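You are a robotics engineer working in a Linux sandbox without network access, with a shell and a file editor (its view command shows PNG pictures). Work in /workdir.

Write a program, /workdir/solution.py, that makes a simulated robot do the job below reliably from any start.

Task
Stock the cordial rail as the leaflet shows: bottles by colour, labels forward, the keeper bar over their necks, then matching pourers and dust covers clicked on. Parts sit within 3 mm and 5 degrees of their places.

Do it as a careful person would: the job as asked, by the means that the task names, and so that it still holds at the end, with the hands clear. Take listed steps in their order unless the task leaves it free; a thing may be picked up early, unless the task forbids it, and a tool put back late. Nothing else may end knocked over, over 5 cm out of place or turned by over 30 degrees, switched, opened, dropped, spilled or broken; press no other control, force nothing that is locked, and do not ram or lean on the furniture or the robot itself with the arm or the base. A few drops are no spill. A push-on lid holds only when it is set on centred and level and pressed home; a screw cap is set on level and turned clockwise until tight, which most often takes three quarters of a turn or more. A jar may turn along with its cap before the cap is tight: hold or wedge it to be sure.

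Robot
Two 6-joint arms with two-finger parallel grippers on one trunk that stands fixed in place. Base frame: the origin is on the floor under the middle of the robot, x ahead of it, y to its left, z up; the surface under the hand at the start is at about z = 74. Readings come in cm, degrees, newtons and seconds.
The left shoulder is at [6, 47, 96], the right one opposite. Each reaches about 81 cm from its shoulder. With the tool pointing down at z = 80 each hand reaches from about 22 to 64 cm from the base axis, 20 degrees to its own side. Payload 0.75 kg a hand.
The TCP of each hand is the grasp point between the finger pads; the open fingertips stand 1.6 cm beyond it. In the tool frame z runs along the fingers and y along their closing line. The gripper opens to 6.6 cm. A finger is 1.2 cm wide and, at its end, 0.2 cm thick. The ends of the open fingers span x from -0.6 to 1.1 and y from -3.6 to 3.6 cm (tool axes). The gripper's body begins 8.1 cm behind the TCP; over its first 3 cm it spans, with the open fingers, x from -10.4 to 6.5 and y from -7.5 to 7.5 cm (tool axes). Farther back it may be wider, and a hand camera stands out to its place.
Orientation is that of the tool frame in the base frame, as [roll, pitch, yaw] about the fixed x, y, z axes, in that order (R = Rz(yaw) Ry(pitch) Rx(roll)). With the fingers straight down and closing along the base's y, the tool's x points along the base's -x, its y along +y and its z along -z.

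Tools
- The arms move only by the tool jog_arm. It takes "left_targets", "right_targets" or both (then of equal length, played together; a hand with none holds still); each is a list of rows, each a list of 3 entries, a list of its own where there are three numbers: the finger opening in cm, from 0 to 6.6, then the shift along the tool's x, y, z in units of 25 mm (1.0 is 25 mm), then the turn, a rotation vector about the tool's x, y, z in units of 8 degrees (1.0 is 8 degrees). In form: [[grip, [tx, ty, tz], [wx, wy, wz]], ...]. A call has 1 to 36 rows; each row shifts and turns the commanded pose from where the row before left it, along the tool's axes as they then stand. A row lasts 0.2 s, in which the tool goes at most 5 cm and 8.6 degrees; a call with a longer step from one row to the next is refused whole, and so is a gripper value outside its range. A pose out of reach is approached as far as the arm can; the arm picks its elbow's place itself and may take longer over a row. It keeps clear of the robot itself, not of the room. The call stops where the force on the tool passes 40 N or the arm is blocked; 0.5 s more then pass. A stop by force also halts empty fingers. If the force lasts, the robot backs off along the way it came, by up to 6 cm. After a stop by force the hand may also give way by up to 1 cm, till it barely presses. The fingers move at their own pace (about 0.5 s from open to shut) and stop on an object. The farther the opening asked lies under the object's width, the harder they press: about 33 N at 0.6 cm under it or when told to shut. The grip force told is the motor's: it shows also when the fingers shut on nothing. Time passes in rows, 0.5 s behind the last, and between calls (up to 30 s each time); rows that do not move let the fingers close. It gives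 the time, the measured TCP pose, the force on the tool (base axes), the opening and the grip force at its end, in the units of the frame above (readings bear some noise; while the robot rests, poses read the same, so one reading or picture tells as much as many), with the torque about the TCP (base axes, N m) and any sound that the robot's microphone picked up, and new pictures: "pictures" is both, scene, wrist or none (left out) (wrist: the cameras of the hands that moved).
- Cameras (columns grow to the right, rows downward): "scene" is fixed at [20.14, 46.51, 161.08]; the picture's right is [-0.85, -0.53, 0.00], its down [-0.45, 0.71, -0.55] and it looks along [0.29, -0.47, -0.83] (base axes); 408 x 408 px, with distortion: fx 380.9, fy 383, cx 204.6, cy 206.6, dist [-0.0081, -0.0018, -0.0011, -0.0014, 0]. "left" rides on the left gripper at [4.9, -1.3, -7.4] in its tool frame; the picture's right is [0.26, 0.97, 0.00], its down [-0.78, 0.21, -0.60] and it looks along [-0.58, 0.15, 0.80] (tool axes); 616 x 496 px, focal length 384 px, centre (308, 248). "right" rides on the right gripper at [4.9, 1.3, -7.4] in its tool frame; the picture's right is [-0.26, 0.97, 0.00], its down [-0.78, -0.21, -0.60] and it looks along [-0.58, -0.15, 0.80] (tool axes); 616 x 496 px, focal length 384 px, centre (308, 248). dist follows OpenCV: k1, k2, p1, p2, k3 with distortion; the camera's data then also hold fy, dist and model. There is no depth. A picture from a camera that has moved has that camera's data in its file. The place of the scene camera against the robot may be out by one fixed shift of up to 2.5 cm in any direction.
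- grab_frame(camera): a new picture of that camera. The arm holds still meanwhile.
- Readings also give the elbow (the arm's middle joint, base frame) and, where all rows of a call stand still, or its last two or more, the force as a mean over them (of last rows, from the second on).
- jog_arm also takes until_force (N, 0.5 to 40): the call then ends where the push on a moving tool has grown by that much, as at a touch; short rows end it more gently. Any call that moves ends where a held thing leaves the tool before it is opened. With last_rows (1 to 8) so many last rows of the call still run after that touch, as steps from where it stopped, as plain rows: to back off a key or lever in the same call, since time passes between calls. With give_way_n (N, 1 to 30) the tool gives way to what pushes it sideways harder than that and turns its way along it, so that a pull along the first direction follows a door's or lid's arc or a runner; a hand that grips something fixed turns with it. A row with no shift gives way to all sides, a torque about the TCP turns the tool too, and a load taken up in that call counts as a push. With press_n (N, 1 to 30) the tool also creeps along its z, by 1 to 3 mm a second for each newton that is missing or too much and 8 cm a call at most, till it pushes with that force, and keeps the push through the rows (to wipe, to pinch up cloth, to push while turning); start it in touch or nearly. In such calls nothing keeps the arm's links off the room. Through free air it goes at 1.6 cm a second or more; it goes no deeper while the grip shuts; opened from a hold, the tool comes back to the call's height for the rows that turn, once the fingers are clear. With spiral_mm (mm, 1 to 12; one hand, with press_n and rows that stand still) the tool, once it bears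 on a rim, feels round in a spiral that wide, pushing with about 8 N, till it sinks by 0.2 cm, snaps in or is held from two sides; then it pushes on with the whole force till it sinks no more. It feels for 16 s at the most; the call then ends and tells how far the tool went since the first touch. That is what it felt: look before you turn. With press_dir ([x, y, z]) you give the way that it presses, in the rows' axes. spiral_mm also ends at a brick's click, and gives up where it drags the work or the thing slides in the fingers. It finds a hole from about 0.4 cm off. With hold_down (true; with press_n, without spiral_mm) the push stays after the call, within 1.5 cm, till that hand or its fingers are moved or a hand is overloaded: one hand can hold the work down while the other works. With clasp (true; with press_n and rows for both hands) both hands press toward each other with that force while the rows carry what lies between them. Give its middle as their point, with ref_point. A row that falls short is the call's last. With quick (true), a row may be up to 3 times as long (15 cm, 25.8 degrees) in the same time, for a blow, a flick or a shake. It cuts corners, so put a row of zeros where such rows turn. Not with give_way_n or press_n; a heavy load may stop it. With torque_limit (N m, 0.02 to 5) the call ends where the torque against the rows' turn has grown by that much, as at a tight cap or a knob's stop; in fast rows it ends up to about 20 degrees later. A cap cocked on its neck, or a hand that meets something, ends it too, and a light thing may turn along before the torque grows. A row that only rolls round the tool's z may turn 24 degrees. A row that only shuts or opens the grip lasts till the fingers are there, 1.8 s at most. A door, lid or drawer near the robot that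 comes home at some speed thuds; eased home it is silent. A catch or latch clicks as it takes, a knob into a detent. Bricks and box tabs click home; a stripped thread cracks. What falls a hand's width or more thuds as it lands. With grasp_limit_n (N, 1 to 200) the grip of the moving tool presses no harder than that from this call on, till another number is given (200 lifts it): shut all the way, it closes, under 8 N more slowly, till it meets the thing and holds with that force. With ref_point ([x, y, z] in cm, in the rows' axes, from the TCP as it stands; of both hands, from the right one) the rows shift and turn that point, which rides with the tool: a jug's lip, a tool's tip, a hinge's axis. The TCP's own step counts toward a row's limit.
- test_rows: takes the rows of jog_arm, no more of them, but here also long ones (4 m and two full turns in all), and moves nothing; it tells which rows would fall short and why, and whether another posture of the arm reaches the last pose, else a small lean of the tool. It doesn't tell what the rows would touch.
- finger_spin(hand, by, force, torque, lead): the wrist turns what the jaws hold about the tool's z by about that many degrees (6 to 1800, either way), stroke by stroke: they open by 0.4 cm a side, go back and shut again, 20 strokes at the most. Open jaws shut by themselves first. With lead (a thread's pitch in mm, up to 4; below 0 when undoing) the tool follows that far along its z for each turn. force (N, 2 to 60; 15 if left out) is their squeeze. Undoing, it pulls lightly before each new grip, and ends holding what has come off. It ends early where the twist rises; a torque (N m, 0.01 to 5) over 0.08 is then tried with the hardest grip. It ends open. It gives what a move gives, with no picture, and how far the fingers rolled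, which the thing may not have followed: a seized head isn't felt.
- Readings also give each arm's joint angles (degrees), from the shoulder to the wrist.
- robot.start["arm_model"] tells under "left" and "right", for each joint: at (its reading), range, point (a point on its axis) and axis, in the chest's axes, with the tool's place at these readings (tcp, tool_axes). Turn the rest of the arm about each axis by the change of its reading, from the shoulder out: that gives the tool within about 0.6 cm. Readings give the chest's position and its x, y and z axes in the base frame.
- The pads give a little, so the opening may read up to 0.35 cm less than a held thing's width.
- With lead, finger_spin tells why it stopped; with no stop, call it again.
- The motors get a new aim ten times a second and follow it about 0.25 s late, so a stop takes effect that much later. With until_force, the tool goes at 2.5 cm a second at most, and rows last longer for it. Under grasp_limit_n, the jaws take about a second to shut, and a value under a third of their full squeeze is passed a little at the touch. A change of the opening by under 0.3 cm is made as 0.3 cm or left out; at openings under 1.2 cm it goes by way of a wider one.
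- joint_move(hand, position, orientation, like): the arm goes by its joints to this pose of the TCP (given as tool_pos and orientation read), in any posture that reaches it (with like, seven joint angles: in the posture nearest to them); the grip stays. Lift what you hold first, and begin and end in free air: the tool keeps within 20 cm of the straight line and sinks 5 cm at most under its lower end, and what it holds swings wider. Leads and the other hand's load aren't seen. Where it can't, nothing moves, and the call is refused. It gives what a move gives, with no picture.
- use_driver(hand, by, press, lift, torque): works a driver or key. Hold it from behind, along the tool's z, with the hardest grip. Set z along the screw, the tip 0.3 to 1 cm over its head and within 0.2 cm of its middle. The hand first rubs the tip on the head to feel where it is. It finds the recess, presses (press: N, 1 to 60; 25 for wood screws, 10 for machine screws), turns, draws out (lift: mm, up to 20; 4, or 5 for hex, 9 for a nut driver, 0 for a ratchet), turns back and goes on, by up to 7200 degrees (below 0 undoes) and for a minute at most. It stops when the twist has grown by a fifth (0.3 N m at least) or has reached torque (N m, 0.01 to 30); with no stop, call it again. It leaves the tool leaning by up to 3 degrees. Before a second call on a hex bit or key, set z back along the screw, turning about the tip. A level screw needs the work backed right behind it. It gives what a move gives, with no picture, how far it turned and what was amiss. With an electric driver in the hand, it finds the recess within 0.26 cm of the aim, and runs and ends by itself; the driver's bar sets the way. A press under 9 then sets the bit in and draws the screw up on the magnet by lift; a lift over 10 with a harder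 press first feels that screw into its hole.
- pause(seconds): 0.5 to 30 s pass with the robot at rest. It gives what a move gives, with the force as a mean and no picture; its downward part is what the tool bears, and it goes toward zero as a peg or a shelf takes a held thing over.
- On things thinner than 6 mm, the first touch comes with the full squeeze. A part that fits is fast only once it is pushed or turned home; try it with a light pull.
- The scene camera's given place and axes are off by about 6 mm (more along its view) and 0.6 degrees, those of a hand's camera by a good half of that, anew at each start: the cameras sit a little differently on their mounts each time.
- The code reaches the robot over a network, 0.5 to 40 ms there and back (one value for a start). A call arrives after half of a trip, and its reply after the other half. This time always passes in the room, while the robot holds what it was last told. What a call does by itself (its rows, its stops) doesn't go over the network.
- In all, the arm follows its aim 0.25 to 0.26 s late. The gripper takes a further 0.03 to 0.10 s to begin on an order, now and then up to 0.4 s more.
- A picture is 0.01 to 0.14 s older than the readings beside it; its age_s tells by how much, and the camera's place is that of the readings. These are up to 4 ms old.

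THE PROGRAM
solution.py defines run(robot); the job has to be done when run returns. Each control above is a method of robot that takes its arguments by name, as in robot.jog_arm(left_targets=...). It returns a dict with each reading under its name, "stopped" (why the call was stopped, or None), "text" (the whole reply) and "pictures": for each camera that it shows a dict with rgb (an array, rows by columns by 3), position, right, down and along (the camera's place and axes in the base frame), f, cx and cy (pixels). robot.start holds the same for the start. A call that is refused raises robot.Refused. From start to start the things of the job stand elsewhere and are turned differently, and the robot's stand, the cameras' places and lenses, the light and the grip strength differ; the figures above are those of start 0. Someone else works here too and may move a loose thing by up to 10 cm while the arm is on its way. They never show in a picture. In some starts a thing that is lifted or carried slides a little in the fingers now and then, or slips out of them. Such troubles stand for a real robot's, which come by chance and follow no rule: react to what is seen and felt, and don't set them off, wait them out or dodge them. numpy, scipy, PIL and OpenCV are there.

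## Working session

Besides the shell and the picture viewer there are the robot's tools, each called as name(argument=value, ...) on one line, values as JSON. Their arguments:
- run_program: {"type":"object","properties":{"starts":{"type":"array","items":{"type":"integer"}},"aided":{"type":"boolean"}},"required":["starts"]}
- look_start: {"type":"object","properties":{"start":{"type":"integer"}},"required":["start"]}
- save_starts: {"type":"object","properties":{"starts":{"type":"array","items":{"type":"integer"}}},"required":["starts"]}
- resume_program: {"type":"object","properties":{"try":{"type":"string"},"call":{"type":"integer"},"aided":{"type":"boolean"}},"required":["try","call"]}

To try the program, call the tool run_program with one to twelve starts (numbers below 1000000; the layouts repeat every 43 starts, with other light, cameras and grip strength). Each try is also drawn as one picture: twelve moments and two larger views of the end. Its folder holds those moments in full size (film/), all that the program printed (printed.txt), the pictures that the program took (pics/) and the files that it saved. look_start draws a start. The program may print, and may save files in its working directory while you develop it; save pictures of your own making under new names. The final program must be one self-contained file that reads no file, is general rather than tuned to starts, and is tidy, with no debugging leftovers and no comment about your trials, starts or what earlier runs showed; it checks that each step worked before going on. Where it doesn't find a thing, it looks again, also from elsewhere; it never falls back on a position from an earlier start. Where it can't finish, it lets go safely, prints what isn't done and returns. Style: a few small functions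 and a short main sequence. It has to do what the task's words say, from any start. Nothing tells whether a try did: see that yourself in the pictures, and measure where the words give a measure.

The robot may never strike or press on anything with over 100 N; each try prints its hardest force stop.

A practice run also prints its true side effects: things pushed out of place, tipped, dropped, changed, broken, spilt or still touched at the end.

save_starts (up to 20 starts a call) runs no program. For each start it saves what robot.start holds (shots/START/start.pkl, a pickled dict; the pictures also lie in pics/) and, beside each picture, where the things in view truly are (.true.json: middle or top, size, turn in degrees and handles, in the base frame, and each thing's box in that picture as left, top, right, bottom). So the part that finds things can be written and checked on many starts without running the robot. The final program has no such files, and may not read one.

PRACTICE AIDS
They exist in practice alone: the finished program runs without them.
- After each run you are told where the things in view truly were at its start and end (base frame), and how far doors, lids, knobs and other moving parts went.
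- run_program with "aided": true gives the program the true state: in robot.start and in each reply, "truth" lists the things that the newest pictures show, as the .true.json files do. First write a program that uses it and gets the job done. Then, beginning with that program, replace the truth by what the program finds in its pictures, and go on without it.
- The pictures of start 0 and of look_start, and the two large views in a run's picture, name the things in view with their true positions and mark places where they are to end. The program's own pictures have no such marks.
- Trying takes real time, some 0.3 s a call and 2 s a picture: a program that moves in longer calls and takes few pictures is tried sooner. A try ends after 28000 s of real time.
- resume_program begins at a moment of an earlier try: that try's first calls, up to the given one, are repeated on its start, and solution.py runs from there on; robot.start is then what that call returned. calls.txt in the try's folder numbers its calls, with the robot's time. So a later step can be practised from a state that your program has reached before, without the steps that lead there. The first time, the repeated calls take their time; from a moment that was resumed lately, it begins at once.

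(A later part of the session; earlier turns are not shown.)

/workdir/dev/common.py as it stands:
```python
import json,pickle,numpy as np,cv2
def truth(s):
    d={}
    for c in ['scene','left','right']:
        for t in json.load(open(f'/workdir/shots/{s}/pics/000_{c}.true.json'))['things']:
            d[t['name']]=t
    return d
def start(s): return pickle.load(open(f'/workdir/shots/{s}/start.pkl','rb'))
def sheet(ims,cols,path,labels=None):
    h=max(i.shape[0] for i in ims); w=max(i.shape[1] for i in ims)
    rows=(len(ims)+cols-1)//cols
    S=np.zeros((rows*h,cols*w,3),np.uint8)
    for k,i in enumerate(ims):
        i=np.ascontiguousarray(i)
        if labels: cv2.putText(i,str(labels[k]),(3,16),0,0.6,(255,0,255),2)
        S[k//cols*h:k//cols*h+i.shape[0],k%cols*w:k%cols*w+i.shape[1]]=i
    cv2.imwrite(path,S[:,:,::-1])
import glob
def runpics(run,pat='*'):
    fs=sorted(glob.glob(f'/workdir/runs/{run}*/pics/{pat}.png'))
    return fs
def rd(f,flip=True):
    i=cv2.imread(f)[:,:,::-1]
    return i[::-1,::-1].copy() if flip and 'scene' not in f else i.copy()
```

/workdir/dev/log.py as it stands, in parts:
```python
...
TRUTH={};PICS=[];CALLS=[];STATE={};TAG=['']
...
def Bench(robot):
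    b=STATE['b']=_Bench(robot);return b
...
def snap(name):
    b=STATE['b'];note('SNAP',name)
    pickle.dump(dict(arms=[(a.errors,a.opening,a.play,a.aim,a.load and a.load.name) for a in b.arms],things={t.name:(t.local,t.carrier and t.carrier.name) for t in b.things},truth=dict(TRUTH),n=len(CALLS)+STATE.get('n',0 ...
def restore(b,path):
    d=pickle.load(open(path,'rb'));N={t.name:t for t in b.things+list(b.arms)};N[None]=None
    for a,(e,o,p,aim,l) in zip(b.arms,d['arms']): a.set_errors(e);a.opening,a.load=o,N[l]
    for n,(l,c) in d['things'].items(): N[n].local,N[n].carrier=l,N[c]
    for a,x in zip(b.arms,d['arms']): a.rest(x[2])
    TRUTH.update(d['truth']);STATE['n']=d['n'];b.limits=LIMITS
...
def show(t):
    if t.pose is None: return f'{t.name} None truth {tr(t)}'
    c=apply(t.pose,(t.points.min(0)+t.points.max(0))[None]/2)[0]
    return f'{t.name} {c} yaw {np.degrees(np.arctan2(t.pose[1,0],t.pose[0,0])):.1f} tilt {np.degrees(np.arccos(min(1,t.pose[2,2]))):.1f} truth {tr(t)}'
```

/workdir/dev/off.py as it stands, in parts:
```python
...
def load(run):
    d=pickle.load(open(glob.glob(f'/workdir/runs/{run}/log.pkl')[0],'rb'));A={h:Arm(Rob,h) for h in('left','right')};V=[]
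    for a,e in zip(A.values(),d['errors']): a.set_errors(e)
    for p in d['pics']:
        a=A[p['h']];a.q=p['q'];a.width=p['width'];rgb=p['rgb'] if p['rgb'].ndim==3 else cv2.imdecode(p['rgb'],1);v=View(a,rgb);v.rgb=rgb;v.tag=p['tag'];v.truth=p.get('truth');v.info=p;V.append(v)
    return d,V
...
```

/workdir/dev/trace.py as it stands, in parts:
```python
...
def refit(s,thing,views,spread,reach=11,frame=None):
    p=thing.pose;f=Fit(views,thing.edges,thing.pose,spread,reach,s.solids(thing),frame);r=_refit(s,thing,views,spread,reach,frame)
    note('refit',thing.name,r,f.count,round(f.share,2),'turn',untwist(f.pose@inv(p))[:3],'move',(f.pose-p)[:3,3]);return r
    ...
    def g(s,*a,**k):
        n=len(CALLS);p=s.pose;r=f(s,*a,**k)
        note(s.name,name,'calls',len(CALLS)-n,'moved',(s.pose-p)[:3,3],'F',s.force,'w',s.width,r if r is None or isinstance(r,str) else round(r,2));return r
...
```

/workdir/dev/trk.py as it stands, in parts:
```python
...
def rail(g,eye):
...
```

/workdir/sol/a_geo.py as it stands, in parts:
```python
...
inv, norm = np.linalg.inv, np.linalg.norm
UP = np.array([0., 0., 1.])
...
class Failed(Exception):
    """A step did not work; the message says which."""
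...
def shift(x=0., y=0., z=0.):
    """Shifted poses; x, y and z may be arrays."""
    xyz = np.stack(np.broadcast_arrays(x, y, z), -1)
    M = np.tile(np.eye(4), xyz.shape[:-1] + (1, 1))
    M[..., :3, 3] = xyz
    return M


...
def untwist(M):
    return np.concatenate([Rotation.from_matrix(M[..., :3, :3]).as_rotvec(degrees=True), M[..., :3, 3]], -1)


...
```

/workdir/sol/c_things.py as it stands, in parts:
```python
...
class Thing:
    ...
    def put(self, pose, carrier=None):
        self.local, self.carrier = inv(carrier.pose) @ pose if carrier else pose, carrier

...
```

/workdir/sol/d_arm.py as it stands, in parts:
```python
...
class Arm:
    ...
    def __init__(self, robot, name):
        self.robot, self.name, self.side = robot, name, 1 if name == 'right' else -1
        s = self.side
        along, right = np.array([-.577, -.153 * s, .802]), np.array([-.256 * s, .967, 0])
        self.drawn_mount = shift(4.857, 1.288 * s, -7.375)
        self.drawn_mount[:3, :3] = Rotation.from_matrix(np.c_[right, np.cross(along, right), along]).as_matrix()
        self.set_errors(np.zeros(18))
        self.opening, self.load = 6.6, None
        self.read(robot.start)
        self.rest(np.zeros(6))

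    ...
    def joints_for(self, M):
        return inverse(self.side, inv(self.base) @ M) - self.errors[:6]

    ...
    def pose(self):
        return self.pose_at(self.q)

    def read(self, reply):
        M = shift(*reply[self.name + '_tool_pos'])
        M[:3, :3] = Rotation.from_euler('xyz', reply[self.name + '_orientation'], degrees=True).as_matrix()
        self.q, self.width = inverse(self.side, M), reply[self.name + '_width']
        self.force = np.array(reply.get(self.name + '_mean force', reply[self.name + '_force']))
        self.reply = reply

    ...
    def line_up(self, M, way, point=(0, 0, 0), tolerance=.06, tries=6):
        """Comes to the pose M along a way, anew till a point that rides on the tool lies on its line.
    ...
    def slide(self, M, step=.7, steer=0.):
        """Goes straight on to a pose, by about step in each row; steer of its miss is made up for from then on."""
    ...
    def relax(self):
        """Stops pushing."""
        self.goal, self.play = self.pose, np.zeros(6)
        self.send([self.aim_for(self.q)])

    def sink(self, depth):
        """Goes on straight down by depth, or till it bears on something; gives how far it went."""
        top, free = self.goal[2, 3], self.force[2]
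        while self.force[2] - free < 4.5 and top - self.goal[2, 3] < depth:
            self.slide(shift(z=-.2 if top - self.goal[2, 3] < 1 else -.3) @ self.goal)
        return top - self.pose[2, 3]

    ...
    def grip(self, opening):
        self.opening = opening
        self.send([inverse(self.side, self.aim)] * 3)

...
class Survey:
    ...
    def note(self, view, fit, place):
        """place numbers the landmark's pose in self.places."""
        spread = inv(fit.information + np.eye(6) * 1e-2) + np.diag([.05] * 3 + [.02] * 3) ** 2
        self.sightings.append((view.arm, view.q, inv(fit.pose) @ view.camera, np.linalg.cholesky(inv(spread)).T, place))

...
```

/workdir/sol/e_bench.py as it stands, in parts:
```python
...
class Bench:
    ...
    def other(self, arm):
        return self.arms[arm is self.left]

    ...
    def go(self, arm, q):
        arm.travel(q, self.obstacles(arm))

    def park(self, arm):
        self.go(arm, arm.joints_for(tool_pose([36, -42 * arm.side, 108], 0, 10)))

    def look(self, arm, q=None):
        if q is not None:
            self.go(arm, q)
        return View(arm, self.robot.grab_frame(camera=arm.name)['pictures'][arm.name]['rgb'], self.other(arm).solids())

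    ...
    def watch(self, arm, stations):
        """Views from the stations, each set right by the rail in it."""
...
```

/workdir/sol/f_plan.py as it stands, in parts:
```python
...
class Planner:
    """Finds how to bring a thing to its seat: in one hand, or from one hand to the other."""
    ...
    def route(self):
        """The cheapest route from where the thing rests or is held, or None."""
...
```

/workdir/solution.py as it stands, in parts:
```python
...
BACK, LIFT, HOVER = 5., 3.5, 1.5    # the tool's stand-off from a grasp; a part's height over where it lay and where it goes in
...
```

```bash
cd /workdir && cat sol/g_act.py dev/log.py dev/trace.py dev/t_b2.py dev/wrap.py dev/mk.sh dev/ov.py; cat /tmp/p1.py; cat dev/mock.py dev/layout.py
```

```text
# ----------------------------------------------------------------- handling

HELD = [1.5, 5, 1.5, .3, .15, .3]    # how far a held thing may be off, in the tool's frame
NEARBY = [.5, .5, 1.5, .5, .5, .2]   # and a standing one, in the room's


def track(bench, view, thing):
    """Corrects the pose of a thing that is about to be touched."""
    if not bench.refit(thing, [view], NEARBY if thing.level else [3, 3, 4, .5, .5, .2], 16, shift(*thing.pose[:3, 3])):
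        raise Failed(f'the {thing.name} is not where it was')


def check_hold(bench, arm, view):
    if not bench.refit(arm.load, [view], HELD, 22, arm.pose):
        raise Failed(f'the {arm.load.name} is not in the hand as it was')


def grasp(bench, arm, thing, g):
    arm.grip(g.opening)
    bench.go(arm, arm.joints_for(thing.pose @ g.pose @ shift(z=-BACK)))
    for back in (3, 2.4):
        track(bench, bench.look(arm), thing)
        tool = thing.pose @ g.pose
        arm.line_up(tool @ shift(z=-back), tool[:3, 2], tolerance=.08, tries=2 if back == 3 else 5)
    arm.slide(tool)
    arm.grip(0)
    thing.put(arm.pose @ inv(g.pose), arm)
    arm.load = thing


def lift(arm, height):
    start = arm.goal = arm.pose
    for z in (.3, .7, 1.2, 2, height):
        arm.slide(shift(z=z) @ start, steer=.7)


def release(arm, opening, base):
    thing, arm.load = arm.load, None
    thing.put(thing.pose, base)
    arm.relax()
    arm.grip(opening)
    for back in (.7, 1.5, BACK - 2.2):
        arm.slide(arm.goal @ shift(z=-back), steer=.7)


def place(bench, arm, g):
    thing, base = arm.load, arm.load.base

    def above(height):
        return shift(z=thing.DEPTH + height) @ base.pose @ g.seat @ inv(thing.local)
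    bench.go(arm, arm.joints_for(above(HOVER)))
    watcher = bench.other(arm)
    stations = bench.stations(watcher, thing)
    for height in (1, .4):
        views, stations = bench.watch(watcher, stations), stations[::-1]
        if base is not bench.rail:
            bench.refit(base, views, [1, 1, .1, .2, .2, .1], 7)
        if not bench.refit(thing, views, [3, 3, 1.5, .5, .5, .4], 16):
            raise Failed(f'the {thing.name} is not in the hand as it was')
        arm.line_up(above(height), -UP, thing.local[:3, 3], tries=2 if height > .5 else 6)
    return arm.sink(thing.DEPTH + 1.2), stations


# ---- development logging
import pickle,time,sys
np.set_printoptions(precision=2,suppress=True,linewidth=220)
TRUTH={};PICS=[];CALLS=[];STATE={};TAG=['']
def note(*a): print(f'[{len(CALLS)+STATE.get("n",0)}]',*a)
class Spy:
    def __init__(s,r): s.r=r;s.start=r.start;s.Refused=r.Refused;s.keep(r.start)
    def keep(s,rep):
        for t in rep.get('truth') or []:
            o=TRUTH.get(t['name'])
            if o and norm(np.array(o['centre'])-t['centre'])>1.5 and not any(a.load for a in STATE['b'].arms): note('MOVED',t['name'],o['centre'],t['centre'],o['yaw'],t['yaw'],t['tilt'],[a.pose[:3,3] for a in STATE['b'].arms])
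            TRUTH[t['name']]=t
    def __getattr__(s,n):
        def f(**k):
            rep=getattr(s.r,n)(**k);s.keep(rep)
            CALLS.append((n,k,{a:b for a,b in rep.items() if a not in('pictures','truth')}))
            if n=='grab_frame':
                b=STATE['b'];arm=getattr(b,k['camera'])
                PICS.append(dict(h=arm.name,q=arm.q,width=arm.width,call=len(CALLS),tag=TAG[0],truth=dict(TRUTH),other=(b.other(arm).q,b.other(arm).width),things={t.name:(t.pose,t.carrier and t.carrier.name) for t in b.things}))
            else:
                snd=[f'{a}: {v}' for a,v in rep.items() if ('sound' in a or 'heard' in a) and v]
                if rep.get('stopped') or snd: note('!!',rep.get('stopped'),snd)
            return rep
        return f
_Bench=Bench
def Bench(robot):
    b=STATE['b']=_Bench(robot);return b
def dump():
    b=STATE['b'];pickle.dump(dict(pics=PICS,calls=CALLS,errors=[a.errors for a in b.arms],things={t.name:(t.pose,t.carrier and t.carrier.name) for t in b.things}),open('log.pkl','wb'))
def snap(name):
    b=STATE['b'];note('SNAP',name)
    pickle.dump(dict(arms=[(a.errors,a.opening,a.play,a.aim,a.load and a.load.name) for a in b.arms],things={t.name:(t.local,t.carrier and t.carrier.name) for t in b.things},truth=dict(TRUTH),n=len(CALLS)+STATE.get('n',0)),open(f'snap_{len(CALLS)+STATE.get("n",0)}.pkl','wb'))
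def restore(b,path):
    d=pickle.load(open(path,'rb'));N={t.name:t for t in b.things+list(b.arms)};N[None]=None
    for a,(e,o,p,aim,l) in zip(b.arms,d['arms']): a.set_errors(e);a.opening,a.load=o,N[l]
    for n,(l,c) in d['things'].items(): N[n].local,N[n].carrier=l,N[c]
    for a,x in zip(b.arms,d['arms']): a.rest(x[2])
    TRUTH.update(d['truth']);STATE['n']=d['n'];b.limits=LIMITS
FR=dict(green='apple',red='cherry',yellow='lemon',blue='blueberry')
def tname(t): return {'rail':'cordial rail','board':'pourer board'}.get(t.name) or (FR[t.colour]+' cordial bottle' if isinstance(t,Bottle) else t.name)
def tr(t):
    x=TRUTH.get(tname(t));return x and (x['centre'],x['yaw'],x['tilt'])
def show(t):
    if t.pose is None: return f'{t.name} None truth {tr(t)}'
    c=apply(t.pose,(t.points.min(0)+t.points.max(0))[None]/2)[0]
    return f'{t.name} {c} yaw {np.degrees(np.arctan2(t.pose[1,0],t.pose[0,0])):.1f} tilt {np.degrees(np.arccos(min(1,t.pose[2,2]))):.1f} truth {tr(t)}'
_refit=_Bench.refit
def refit(s,thing,views,spread,reach=11,frame=None):
    p=thing.pose;f=Fit(views,thing.edges,thing.pose,spread,reach,s.solids(thing),frame);r=_refit(s,thing,views,spread,reach,frame)
    note('refit',thing.name,r,f.count,round(f.share,2),'turn',untwist(f.pose@inv(p))[:3],'move',(f.pose-p)[:3,3]);return r
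_Bench.refit=refit
def traced(name):
    f=getattr(Arm,name)
    def g(s,*a,**k):
        n=len(CALLS);p=s.pose;r=f(s,*a,**k)
        note(s.name,name,'calls',len(CALLS)-n,'moved',(s.pose-p)[:3,3],'F',s.force,'w',s.width,r if r is None or isinstance(r,str) else round(r,2));return r
    setattr(Arm,name,g)
for n in('line_up','slide','sink','push','grip'): traced(n)
_fit_rail=_Bench.fit_rail
def fit_rail(s,view,pose,spread,reach):
    f=_fit_rail(s,view,pose,spread,reach);note('anchor',f.count,round(f.share,2),untwist(inv(pose)@f.pose),'cam',view.camera[:3,3]);return f
_Bench.fit_rail=fit_rail
def main(robot):
    b=Bench(robot);L,R=b.arms;restore(b,'/workdir/runs/026_start0/snap_110.pkl');b.covers[1].put(None)
    for t in sorted(b.bottles,key=lambda t:-norm((t.base.pose@t.seat)[:3,3]-shoulder(-1)))+[]:
        if t.carrier: continue
        cost,arm,g,_,_=Planner(b,t).route();note(t.name,cost,arm.name,g.opening,g.release)
        TAG[0]='grasp';grasp(b,arm,t,g);lift(arm,LIFT);note(show(t))
        TAG[0]='place';gone,st=place(b,arm,g);note(show(t))
        if gone<2: return
        release(arm,g.release,t.base);TAG[0]='verify';b.refit(t,b.watch(b.other(arm),st),[1,1,5,.3,.3,.2]);note(show(t),untwist(inv(t.seat)@t.local));b.park(b.other(arm));snap(t.name)

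def run(robot):
    import traceback
    out=sys.stdout;sys.stdout=open('out.txt','w',buffering=1);t0=time.time();c0=time.process_time()
    try: main(Spy(robot))
    except Exception as e:
        traceback.print_exc(file=sys.stdout);print('ERR',repr(e)[:200],file=out)
    note('real',round(time.time()-t0),'cpu',round(time.process_time()-c0),'pics',len(PICS));dump()
    sys.stdout=out
#!/bin/bash
cd /workdir; cat sol/[a-y]_*.py dev/log.py "$@" dev/wrap.py > solution.py; python3 -m py_compile solution.py
# usage: ov.py run [indices...]  -> /tmp/ov.png with overlays of the believed poses at each picture
exec(open('/workdir/dev/off.py').read())
def setup(b,v):
    p=v.info;v.arm.q=p['q'];v.arm.width=p['width'];o=b.other(v.arm);o.q,o.width=p['other']
    N={t.name:t for t in b.things+list(b.arms)};N[None]=None
    for a in b.arms: a.load=None
    for t in b.things:
        M,c=p['things'][t.name];t.put(M,N[c])
        if c in('left','right'): N[c].load=t
def final(run):
    b,d,V=replay(run);N={t.name:t for t in b.things+list(b.arms)};N[None]=None;b.limits=LIMITS
    for a in b.arms: a.read(d['calls'][-1][2]);a.opening=a.width
    for t in b.things:
        M,c=d['things'][t.name];t.put(M,N[c])
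        if c in('left','right'): N[c].load=t
    return b,d,V
if __name__=='__main__':
    b,d,V=replay(sys.argv[1]);idx=[int(i) for i in sys.argv[2:] if i!='raw'] or range(len(V));ims=[]
    for i in idx:
        v=V[i];setup(b,v);ims.append(overlay(v,[] if 'raw' in sys.argv else [t for t in b.things if t.pose is not None and (inv(v.camera)@t.pose)[2,3]>1]))
    sheet(ims,min(len(ims),2 if len(ims)<5 else 3),'/tmp/ov.png',[f'{i} {V[i].tag}' for i in idx])
exec(open('layout.py').read())
for s in map(int,sys.argv[1:]):
    b=layout(s)
    if b is None: print(s,'incomplete');continue
    t0=time.time();out=[]
    far=sorted(range(4),key=lambda i:-norm(seat(b,b.bottles[i])[:3,3]-shoulder(-1)))
    for th in [b.bottles[i] for i in far]+[b.bar]+[b.pourers[i] for i in far]+[b.covers[i] for i in far]:
        if th.pose is not None:
            r=Planner(b,th).route()
            if not r: out.append(th.name[:8]+' NONE')
            else:
                g=r[2] if r[3] is None else r[3];M=th.base.pose@g.seat@g.pose
                out.append(f'{r[0]:.1f}{r[1].name[0].upper()}{"" if r[3] is None else ">"}{np.degrees(np.arccos(-M[2,2])):.0f}{"o" if M[2,0]>0 else "u"}')
        th.put(seat(b,th),th.base)
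    print(s,' '.join(out),round(time.time()-t0),flush=True)
import sys,numpy as np,runpy,os
sys.path.insert(0,'/workdir/dev')
from common import truth,start
from scipy.spatial.transform import Rotation as Rot
class Mock:
    class Refused(Exception): pass
    def __init__(s,n,G):
        s.G=G;s.n=n;st=start(n);s.M={};s.w={'left':6.6,'right':6.6};s.truth=list(truth(n).values());s.calls=0;s.rows=0;s.pics=0
        for h in s.w:
            M=np.eye(4);M[:3,:3]=Rot.from_euler('xyz',st[h+'_orientation'],degrees=True).as_matrix();M[:3,3]=st[h+'_tool_pos'];s.M[h]=M
        s.meas=dict(s.M);s.start=s.reply();s.start['pictures']=st['pictures'];s.start['truth']=s.truth
    def reply(s):
        r={'stopped':None,'text':'','time':s.rows*.2}
        for h,M in s.meas.items(): r.update({h+'_tool_pos':list(M[:3,3]),h+'_orientation':list(Rot.from_matrix(M[:3,:3]).as_euler('xyz',degrees=True)),h+'_width':s.w[h],h+'_force':[0,0,0],h+'_finger_force':0})
        return r
    def jog_arm(s,**k):
        G=s.G;s.calls+=1
        for h in s.w:
            side=1 if h=='right' else -1
            for g,t,w in k.get(h+'_targets',[]):
                assert np.linalg.norm(t)<=2 and np.linalg.norm(w)<=8.6/8 and 0<=g<=6.6
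                s.M[h]=s.M[h]@G['twist'](np.r_[np.array(w)*8,np.array(t)*2.5]);s.w[h]=g;s.rows+=1
                c=G['inverse'](side,s.M[h]);q=G['inverse'](side,s.meas[h]);assert not np.isnan(c).any(),'aim out of reach'
                r=np.linalg.norm((G['links'](side,c)[1][:3,3]-G['shoulder'](side))[:2]);c=c-[0,-.025*r,-.48,0,-.15,0];d=np.array([.2,.012*r,.22,.08,.12,.22])
                s.meas[h]=G['forward'](side,np.clip(q,c-d,c+d))
        return s.reply()
    def grab_frame(s,camera):
        s.pics+=1;return {'pictures':{camera:s.start['pictures'][camera]},'truth':s.truth}
if __name__=='__main__':
    os.chdir('/workdir/tmp');G=runpy.run_path('/workdir/solution.py')
    for n in sys.argv[1:]: G['main'](Mock(int(n),G))
exec(open('/workdir/dev/off.py').read())
import time
FR=dict(green='apple',red='cherry',yellow='lemon',blue='blueberry')
def layout(s):
    T=truth(s);Rob.start=start(s);b=Bench(Rob);b.limits=LIMITS;F=truth(s)
    for k in range(s%43,46,43): T={**truth(k),**T}
    def flat(t,z,dy=0): return shift(*t['centre'][:2],z)@turn(2,t['yaw']+dy)
    if 'pourer board' not in T or 'cordial rail' not in T: return None
    b.rail.put(flat(T['cordial rail'],74));b.board.put(flat(T['pourer board'],74,90));b.bar.put(b.board.pose@Board.BAR)
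    for th in b.bottles:
        if FR[th.colour]+' cordial bottle' not in T: return None
        th.put(flat(T[FR[th.colour]+' cordial bottle'],74.8))
    for th in b.pourers+b.covers:
        if th.name not in T: continue
        t=T[th.name];best=None
        for sg in(1,-1):
            h=t['size'][2];off=(71 if isinstance(th,Pourer) else 83)*sg*(t['tilt']>1)
            M=shift(*t['centre'])@turn(2,t['yaw']+off)@turn(1,t['tilt'])@shift(z=-h/2);c=clearance(M[None],th.points,b.solids(th),4.)[0]
            if best is None or c>best[0]: best=c,M
        th.put(best[1])
    for a in b.arms: a.q=a.joints_for(tool_pose([36,-42*a.side,108],0,10))
    return b
def seat(b,th): return th.base.pose@th.seat
def desc(pose,G):
    M=pose@G;return f'tilt {np.degrees(np.arccos(-M[2,2])):.0f} cam {"over" if M[2,0]>0 else "under"}'
```

```bash
cd /workdir && ls runs/027_start0 runs/027_start0/film; tail -n 40 runs/027_start0/out.txt | cut -c1-220; cat dev/off.py | head -50; cat dev/calls.py
```

```text
runs/027_start0:
calls.txt
film
film.png
log.pkl
out.txt
pics
printed.txt
snap_167.pkl
snap_226.pkl
snap_282.pkl
solution.py

runs/027_start0/film:
00_176s.png
01_198s.png
02_210s.png
03_234s.png
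04_263s.png
05_278s.png
06_309s.png
07_327s.png
08_368s.png
09_408s.png
10_434s.png
11_478s.png
[237] left slide calls 1 moved [-0.34 -0.24 -2.36] F [1.7 0.8 2.3] w 3.57 None
[238] left grip calls 1 moved [-0.01 -0.03 -0.01] F [0.74 0.15 4.56] w 2.01 None
[239] left slide calls 1 moved [-0.02  0.06  0.17] F [ 2.7  0.  -6.6] w 2.01 None
[240] left slide calls 1 moved [-0.22 -0.03  0.36] F [ 0.1  0.8 -7.7] w 2.01 None
[241] left slide calls 1 moved [ 0.18 -0.03  0.61] F [ 0.   0.2 -8.2] w 2.01 None
[242] left slide calls 1 moved [ 0.05 -0.04  0.82] F [-0.2 -0.3 -7.6] w 2.01 None
[243] left slide calls 1 moved [-0.01 -0.04  1.58] F [ 0.   0.7 -7.3] w 2.01 None
[243] green bottle [41.86 39.55 85.4 ] yaw -83.2 tilt 0.3 truth ([41.5, 39.7, 85.3], -82.0, 1)
[248] anchor 158 0.71 [ 0.04 -0.02  0.22 -0.11  0.08  0.12] cam [ 25.21 -16.05  92.73]
[248] anchor 171 0.67 [-0.12 -0.08  0.26 -0.08  0.01 -0.05] cam [ 52.92 -10.21  91.2 ]
[248] refit green bottle True 175 0.68 turn [0.59 0.69 2.08] move [ 0.03 -0.13  0.13]
[252] left line_up calls 4 moved [-0.2   0.09 -0.83] F [ 2.4 -3.1 -1. ] w 2.01 None
[256] anchor 167 0.7 [-0.11 -0.15 -0.1  -0.08 -0.   -0.07] cam [ 52.95 -10.2   91.19]
[256] anchor 116 0.7 [ 0.32  0.06  0.71 -0.09  0.15  0.12] cam [ 25.01 -15.74  93.06]
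[256] refit green bottle True 176 0.66 turn [ 0.68  1.16 -1.13] move [-0.2   0.29 -0.07]
[260] left line_up calls 4 moved [ 0.01 -0.22 -0.29] F [ 1.  -0.6 -0.5] w 2.01 None
[261] left slide calls 1 moved [-0.02 -0.01 -0.16] F [ 0.8 -1.1 -0.6] w 2.01 None
[262] left slide calls 1 moved [ 0.   -0.02 -0.27] F [ 1.2 -0.3 -0.7] w 2.01 None
[263] left slide calls 1 moved [-0.03  0.02 -0.2 ] F [ 0.3 -1.1 -1.1] w 2.01 None
[264] left slide calls 1 moved [-0.    0.01 -0.03] F [0.3 0.7 2.2] w 2.01 None
[265] left slide calls 1 moved [ 0.03  0.   -0.39] F [ 0.9 -1.2 -0.2] w 2.01 None
[266] left slide calls 1 moved [ 0.    0.   -0.26] F [0.6 0.1 0.1] w 2.01 None
[267] left slide calls 1 moved [-0.02 -0.01 -0.3 ] F [ 1.6 -0.3 -0.7] w 2.01 None
[268] left slide calls 1 moved [ 0.   -0.02 -0.23] F [ 1.  -0.6 -1.1] w 2.01 None
[269] left slide calls 1 moved [-0.07  0.07 -0.38] F [ 0.2 -2.1 -0.1] w 2.01 None
[270] left slide calls 1 moved [ 0.02 -0.03 -0.23] F [ 0.8 -0.4  2.1] w 2.01 None
[271] left slide calls 1 moved [ 0.11 -0.04 -0.01] F [ 0.  -0.6  3. ] w 2.01 None
[272] left slide calls 1 moved [ 0.1  -0.08 -0.01] F [ 0.6 -0.2  4.9] w 2.01 None
[272] left sink calls 12 moved [ 0.13 -0.09 -2.47] F [ 0.6 -0.2  4.9] w 2.01 2.47
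[272] green bottle [38.83  3.83 81.94] yaw 26.9 tilt 0.8 truth ([38.3, 4.1, 81.8], 33.0, 1)
[274] left grip calls 1 moved [-0.02  0.01  0.01] F [ 1.21 -1.3  -0.74] w 3.61 None
[275] left slide calls 1 moved [-0.11  0.09  0.71] F [ 0.1  0.1 -4.8] w 3.61 None
[276] left slide calls 1 moved [-0.25  0.12  1.57] F [ 1.3  0.  -3.3] w 3.61 None
[277] left slide calls 1 moved [-0.45  0.27  2.59] F [-0.4  0.2 -4.9] w 3.61 None
[281] anchor 149 0.51 [ 0.21 -0.15  0.32 -0.03  0.17  0.07] cam [ 24.94 -15.96  92.85]
[281] anchor 205 0.62 [-0.13 -0.1   0.16 -0.08  0.06 -0.07] cam [ 52.9  -10.35  91.54]
[281] refit green bottle True 182 0.55 turn [0.91 0.06 3.57] move [-0.16  0.31 -0.08]
[281] green bottle [38.67  4.02 81.86] yaw 30.4 tilt 1.0 truth ([38.3, 4.2, 81.8], 33.0, 0) [ 0.24 -0.95  3.26  0.21  0.05 -0.04]
[282] SNAP green bottle
[282] real 289 cpu 8 pics 24
import glob,pickle,sys,os
sys.path.insert(0,'/workdir/dev')
for f in sorted(glob.glob('/workdir/sol/[a-y]_*.py')): exec(compile(open(f).read(),f,'exec'))
from common import sheet,truth,start
np.set_printoptions(precision=2,suppress=True,linewidth=200)
class Rob: start=start(0)
def load(run):
    d=pickle.load(open(glob.glob(f'/workdir/runs/{run}/log.pkl')[0],'rb'));A={h:Arm(Rob,h) for h in('left','right')};V=[]
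    for a,e in zip(A.values(),d['errors']): a.set_errors(e)
    for p in d['pics']:
        a=A[p['h']];a.q=p['q'];a.width=p['width'];rgb=p['rgb'] if p['rgb'].ndim==3 else cv2.imdecode(p['rgb'],1);v=View(a,rgb);v.rgb=rgb;v.tag=p['tag'];v.truth=p.get('truth');v.info=p;V.append(v)
    return d,V
def gauge(d,V):
    t=V[-1].truth['cordial rail'];M=shift(*t['centre'][:2],74)@turn(2,t['yaw']);R=d['rail']
    if R[:3,0]@M[:3,0]<0: M=M@turn(2,180)
    return shift(*(R[:3,3]-M[:3,3]))
def crop(v,P,half,size,draw=None):
    u=project(inv(v.camera),np.array([P]))[0];h=half*384/norm(v.camera[:3,3]-P);s=size/2/h
    A=np.array([[-s,0,size/2+s*u[0]],[0,-s,size/2+s*u[1]]]);im=cv2.warpAffine(v.rgb,A,(size,size),flags=cv2.INTER_CUBIC)
    for pts,col in draw or []:
        for p in pts@A[:,:2].T+A[:,2]: cv2.circle(im,(int(p[0]*16),int(p[1]*16)),16,col,-1,cv2.LINE_AA,4)
    return im
def replay(run):
    p=glob.glob(f'/workdir/runs/{run}')[0];d=pickle.load(open(p+'/log.pkl','rb'));b=Bench(Rob);V=[]
    for a,e in zip(b.arms,d['errors']): a.set_errors(e)
    files=sorted((f for f in glob.glob(p+'/pics/*.png') if not os.path.basename(f).startswith('000')),key=lambda f:int(os.path.basename(f).split('_')[0]))
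    files=files[len(files)-len(d['pics']):]
    for f,p in zip(files,d['pics']):
        a=getattr(b,p['h']);a.q=p['q'];a.width=p['width'];o=b.other(a);o.q,o.width=p['other'];rgb=cv2.imread(f)[:,:,::-1].copy()
        v=View(a,rgb,o.solids());v.rgb=rgb;v.tag=p['tag'];v.truth=p['truth'];v.info=p;V.append(v)
    return b,d,V
def overlay(v,things,img=None):
    im=(v.rgb if img is None else img).copy()
    for t in things:
        M=inv(v.camera)@t.pose;E=t.edges(inv(M)[:3,3]);E=E[v.sees(apply(t.pose,E[:,:3]))]
        for p in project(M,E[:,:3]): cv2.circle(im,(int(p[0]*16),int(p[1]*16)),12,(255,0,255),-1,cv2.LINE_AA,4)
    return im[::-1,::-1].copy()
exec(open('/workdir/dev/off.py').read())
d=pickle.load(open(glob.glob(f'/workdir/runs/{sys.argv[1]}/log.pkl')[0],'rb'));h=sys.argv[2];lo,hi,off=map(int,sys.argv[3:6])
a=Arm(Rob,h);a.set_errors(d['errors'][h=='right']);prev=None
for i,(n,k,r) in enumerate(d['calls']):
    if h+'_targets' not in k: continue
    D=np.eye(4)
    for g,t,w in k[h+'_targets']: D=D@twist(np.r_[np.array(w)*8,np.array(t)*2.5])
    q0=a.q;a.read(r)
    if lo<=i+1+off<=hi:
        M0=forward(a.side,q0);M1=forward(a.side,a.q)
        print(i+1+off,len(k[h+'_targets']),'q',a.q.round(1),'cmd dq',inverse(a.side,M0@D)-q0,'got',a.q-q0,'cmd',(M0@D-M0)[:3,3],'got',(M1-M0)[:3,3],'F',a.force.round(),a.width,[k for k in r if 'reach' in k])
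```

View /workdir/start0/pics/000_scene.png

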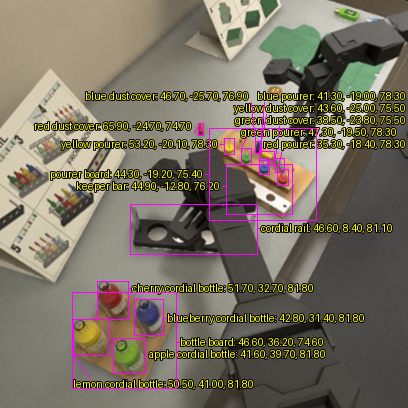

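```bash
cd /workdir && cat > sol/g_act.py <<'EOF'

# ----------------------------------------------------------------- handling

HELD = [1.5, 5, 1.5, .3, .15, .3]    # how far a held thing may be off, in the tool's frame


def track(bench, view, thing):
    """Corrects the pose of a thing that is about to be touched."""
    spread = [.3, .3, 1.5, .5, .5, .2] if thing.level and not thing.carrier else [3, 3, 4, .4, .4, .2]
    if not bench.refit(thing, [view], spread, 16, shift(*thing.pose[:3, 3])):
        raise Failed(f'the {thing.name} is not where it was')


def check_hold(bench, arm, view):
    if not bench.refit(arm.load, [view], HELD, 22, arm.pose):
        raise Failed(f'the {arm.load.name} is not in the hand as it was')


def grasp(bench, arm, thing, g):
    arm.grip(g.opening)
    bench.go(arm, arm.joints_for(thing.pose @ g.pose @ shift(z=-BACK)))
    for back in (3, 2.4):
        track(bench, bench.look(arm), thing)
        tool = thing.pose @ g.pose
        arm.line_up(tool @ shift(z=-back), tool[:3, 2], tolerance=.08, tries=2 if back == 3 else 5)
    arm.slide(tool)
    arm.grip(0)
    thing.put(arm.pose @ inv(g.pose), arm)
    arm.load, arm.hold = thing, g


def lift(arm, height):
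    start = arm.goal = arm.pose
    for z in (.3, .7, 1.2, 2, height):
        arm.slide(shift(z=z) @ start, steer=.7)


def withdraw(arm, opening):
    arm.load = None
    arm.relax()
    arm.grip(opening)
    for back in (.7, 1.5, BACK - 2.2):
        arm.slide(arm.goal @ shift(z=-back), steer=.7)


def release(arm, opening, base):
    arm.load.put(arm.load.pose, base)
    withdraw(arm, opening)


def hand_over(bench, route):
    giver, taker, thing = route.arm, bench.other(route.arm), route.arm.load
    bench.go(giver, giver.joints_for(route.meeting @ inv(thing.local)))
    grasp(bench, taker, thing, route.take)
    withdraw(giver, route.grasp.release)
    bench.park(giver)


def place(bench, arm, g):
    thing, base = arm.load, arm.load.base

    def above(height):
        return shift(z=thing.DEPTH + height) @ base.pose @ g.seat @ inv(thing.local)
    bench.go(arm, arm.joints_for(above(HOVER)))
    watcher = bench.other(arm)
    stations = bench.stations(watcher, thing)
    arm.line_up(above(1), -UP, thing.local[:3, 3], tries=1)
    for _ in range(3):
        before = above(.4) @ thing.local
        views, stations = bench.watch(watcher, stations), stations[::-1]
        if base is not bench.rail:
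            bench.refit(base, views, [1, 1, .1, .2, .2, .1], 7)
        if not bench.refit(thing, views, [3, 3, 8, .5, .5, .4], 16):
            raise Failed(f'the {thing.name} is not in the hand as it was')
        miss = untwist(inv(before) @ thing.pose)
        arm.line_up(above(.4), -UP, thing.local[:3, 3])
        if norm(miss[:3]) < 3 and norm(miss[3:5]) < .4:
            break
    return arm.sink(thing.DEPTH + 1.2), stations
EOF
cat > dev/t_c1.py <<'EOF'
def main(robot):
    b=Bench(robot);L,R=b.arms;restore(b,'/workdir/runs/027_start0/snap_282.pkl');b.covers[1].put(None)
    for a in b.arms: b.park(a)
    t=b.bar
    r=Planner(b,t).route();note(t.name,r.cost,r.arm.name,r.grasp.opening,r.grasp.release,untwist(r.grasp.pose),r.take is not None and untwist(r.take.pose));arm=r.arm;g=r.grasp
    TAG[0]='grasp';grasp(b,arm,t,g);lift(arm,LIFT);note(show(t));snap('lifted')
    TAG[0]='hold';check_hold(b,arm,b.look(arm));note(show(t))
    if r.take is not None:
        TAG[0]='over';hand_over(b,r);arm=b.other(arm);g=r.take;note(show(t));snap('taken')
    TAG[0]='place';gone,st=place(b,arm,g);note(show(t));snap('sunk')
    b.refit(t,b.watch(b.other(arm),st),[3,3,3,.3,.3,.4]);note(show(t),untwist(inv(b.rail.pose@t.seat)@t.pose))
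EOF
sed -i 's/        self.opening, self.load = 6.6, None/        self.opening, self.load, self.hold = 6.6, None, None/' sol/d_arm.py
python3 - <<'EOF'
import re
s=open('/workdir/dev/log.py').read()
s=s.replace("arms=[(a.errors,a.opening,a.play,a.aim,a.load and a.load.name) for a in b.arms],","arms=[(a.errors,a.opening,a.play,a.aim,a.load and a.load.name) for a in b.arms],more=[(a.hold,a.goal,a.trim,a.band) for a in b.arms],")
s=s.replace("    TRUTH.update(d['truth']);","    for a,x,y in zip(b.arms,d['arms'],d.get('more',[])): a.hold,a.goal,a.trim,a.band=y;a.aim=x[3]\n    TRUTH.update(d['truth']);")
open('/workdir/dev/log.py','w').write(s)
EOF
dev/mk.sh dev/trace.py dev/t_c1.py
```

```text
(no output)
```

resume_program(try="027_start0", call=282, aided=true)

```text
start 0: the program ran to its end; ended at 521 s after 31 calls; force stops 0; side effects: cr keeper is still touched; cr keeper does not stay where it was left; picture: runs/028_start0/film.png
truly, at the start (base frame, cm): cordial rail middle [46.6, 8.4, 81.1], turned 27.0 degrees; keeper bar middle [44.9, -12.8, 76.2], turned -5.0 degrees; apple cordial bottle middle [41.6, 39.7, 81.8], turned -82.0 degrees; cherry cordial bottle middle [51.7, 32.7, 81.8], turned -82.0 degrees; lemon cordial bottle middle [50.5, 41.0, 81.8], turned -82.0 degrees; blueberry cordial bottle middle [42.8, 31.4, 81.8], turned -82.0 degrees; green pourer middle [47.3, -19.5, 78.3], turned -95.0 degrees; green dust cover middle [38.5, -23.8, 75.5], turned 140.0 degrees; red pourer middle [35.3, -18.4, 78.3], turned -95.0 degrees; red dust cover middle [65.9, -24.7, 74.7], turned 26.0 degrees; yellow pourer middle [53.2, -20.1, 78.3], turned -95.0 degrees; yellow dust cover middle [43.6, -25.0, 75.5], turned -2.0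 degrees; blue pourer middle [41.3, -19.0, 78.3], turned -95.0 degrees; blue dust cover middle [46.7, -25.7, 76.9], turned -95.0 degrees; pourer board middle [44.3, -19.2, 75.4], turned -95.0 degrees; bottle board middle [46.6, 36.2, 74.6], turned -82.0 degrees
truly, at the end (base frame, cm): cordial rail middle [46.6, 8.4, 81.1], turned 27.0 degrees; keeper bar middle [46.7, 8.3, 90.0], turned 27.0 degrees; apple cordial bottle middle [38.5, 4.1, 81.8], turned 28.0 degrees; cherry cordial bottle middle [43.8, 6.8, 81.8], turned 26.0 degrees; lemon cordial bottle middle [49.3, 9.7, 81.8], turned 29.0 degrees; blueberry cordial bottle middle [54.9, 12.5, 81.8], turned 28.0 degrees; green pourer middle [47.3, -19.5, 78.3], turned -95.0 degrees; red pourer middle [35.4, -18.4, 78.3], turned -95.0 degrees; red dust cover middle [65.9, -24.7, 74.7], turned 26.0 degrees; yellow pourer middle [53.3, -20.1, 78.3], turned -95.0 degrees; blue pourer middle [41.3, -19.0, 78.3], turned -95.0 degrees; blue dust cover middle [46.7, -25.7, 76.9], turned -95.0 degrees; bottle board middle [46.6, 36.2, 74.6], turned -82.0 degrees; pourer board middle [44.3, -19.2, 75.4], turned -95.0 degrees; cordial rail leaflet middle [83.1, 17.9, 87.3], turned -75.0 degrees
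ERR Failed('the keeper bar is not in the hand as it was')
```

```bash
cd /workdir && cut -c1-230 runs/028_start0/out.txt; python3 dev/ov.py 028_start0
```

```text
[284] keeper bar 3.496279386164839 right 5.4 5.4 [169.45   0.    60.73  -2.79  -0.     0.52] False
[285] right grip calls 1 moved [0.02 0.   0.05] F [-0.53 -0.36 -2.43] w 5.4 None
[287] refit keeper bar True 108 0.95 turn [-0.18 -0.12  0.03] move [-0.07  0.04  0.1 ]
[291] right line_up calls 4 moved [ 1.17 -0.12 -1.43] F [-2.6 -4.2  3.7] w 5.4 None
[292] refit keeper bar True 92 0.92 turn [-0.16 -0.08 -0.04] move [-0.01 -0.02 -0.01]
[298] right line_up calls 6 moved [ 0.32 -0.07 -0.6 ] F [-3.3 -3.6  3.3] w 5.4 None
[299] right slide calls 1 moved [ 1.69  0.05 -1.26] F [-5.6 -4.3  8.3] w 5.4 None
[300] right grip calls 1 moved [0.05 0.07 0.02] F [-4.75 -3.79  9.22] w 3.76 None
[301] right slide calls 1 moved [-0.02 -0.07  0.  ] F [ 3.4  4.4 -7.3] w 3.76 None
[302] right slide calls 1 moved [0.03 0.01 0.6 ] F [ 2.2  4.5 -6.4] w 3.76 None
[303] right slide calls 1 moved [ 0.01 -0.03  0.59] F [ 3.7  5.5 -6.1] w 3.76 None
[304] right slide calls 1 moved [-0.11 -0.02  0.68] F [ 2.2  2.2 -5.5] w 3.76 None
[305] right slide calls 1 moved [0.16 0.12 1.7 ] F [ 4.1  4.7 -5.1] w 3.76 None
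[305] keeper bar [ 45.43 -12.55  80.42] yaw -5.1 tilt 1.2 truth ([45.1, -12.4, 79.9], -5.0, 1)
[305] SNAP lifted
[306] refit keeper bar True 63 0.85 turn [-1.43  0.97 -0.41] move [-0.1  -0.01 -0.49]
[306] keeper bar [ 45.34 -12.55  79.92] yaw -5.5 tilt 1.5 truth ([45.1, -12.4, 79.9], -5.0, 1)
[309] right line_up calls 2 moved [ 0.63 -0.26  0.01] F [ 1.4 -0.9  0.2] w 3.76 None
[313] anchor 197 0.78 [-0.15 -0.2   0.06  0.01  0.16  0.04] cam [ 52.11  34.41 103.69]
[313] anchor 175 0.71 [ 0.46  0.25 -0.19 -0.01  0.03  0.07] cam [ 26.95  25.91 100.6 ]
[313] refit keeper bar False 112 0.56 turn [2.47 1.32 0.36] move [ 0.09 -0.   -0.22]
Traceback (most recent call last):
  File "solution.py", line 1493, in run
    try: main(Spy(robot))
         ~~~~^^^^^^^^^^^^
  File "solution.py", line 1487, in main
    TAG[0]='place';gone,st=place(b,arm,g);note(show(t));snap('sunk')
                           ~~~~~^^^^^^^^^
  File "solution.py", line 1407, in place
    raise Failed(f'the {thing.name} is not in the hand as it was')
<run_path>.Failed: the keeper bar is not in the hand as it was
[313] real 47 cpu 2 pics 5
```

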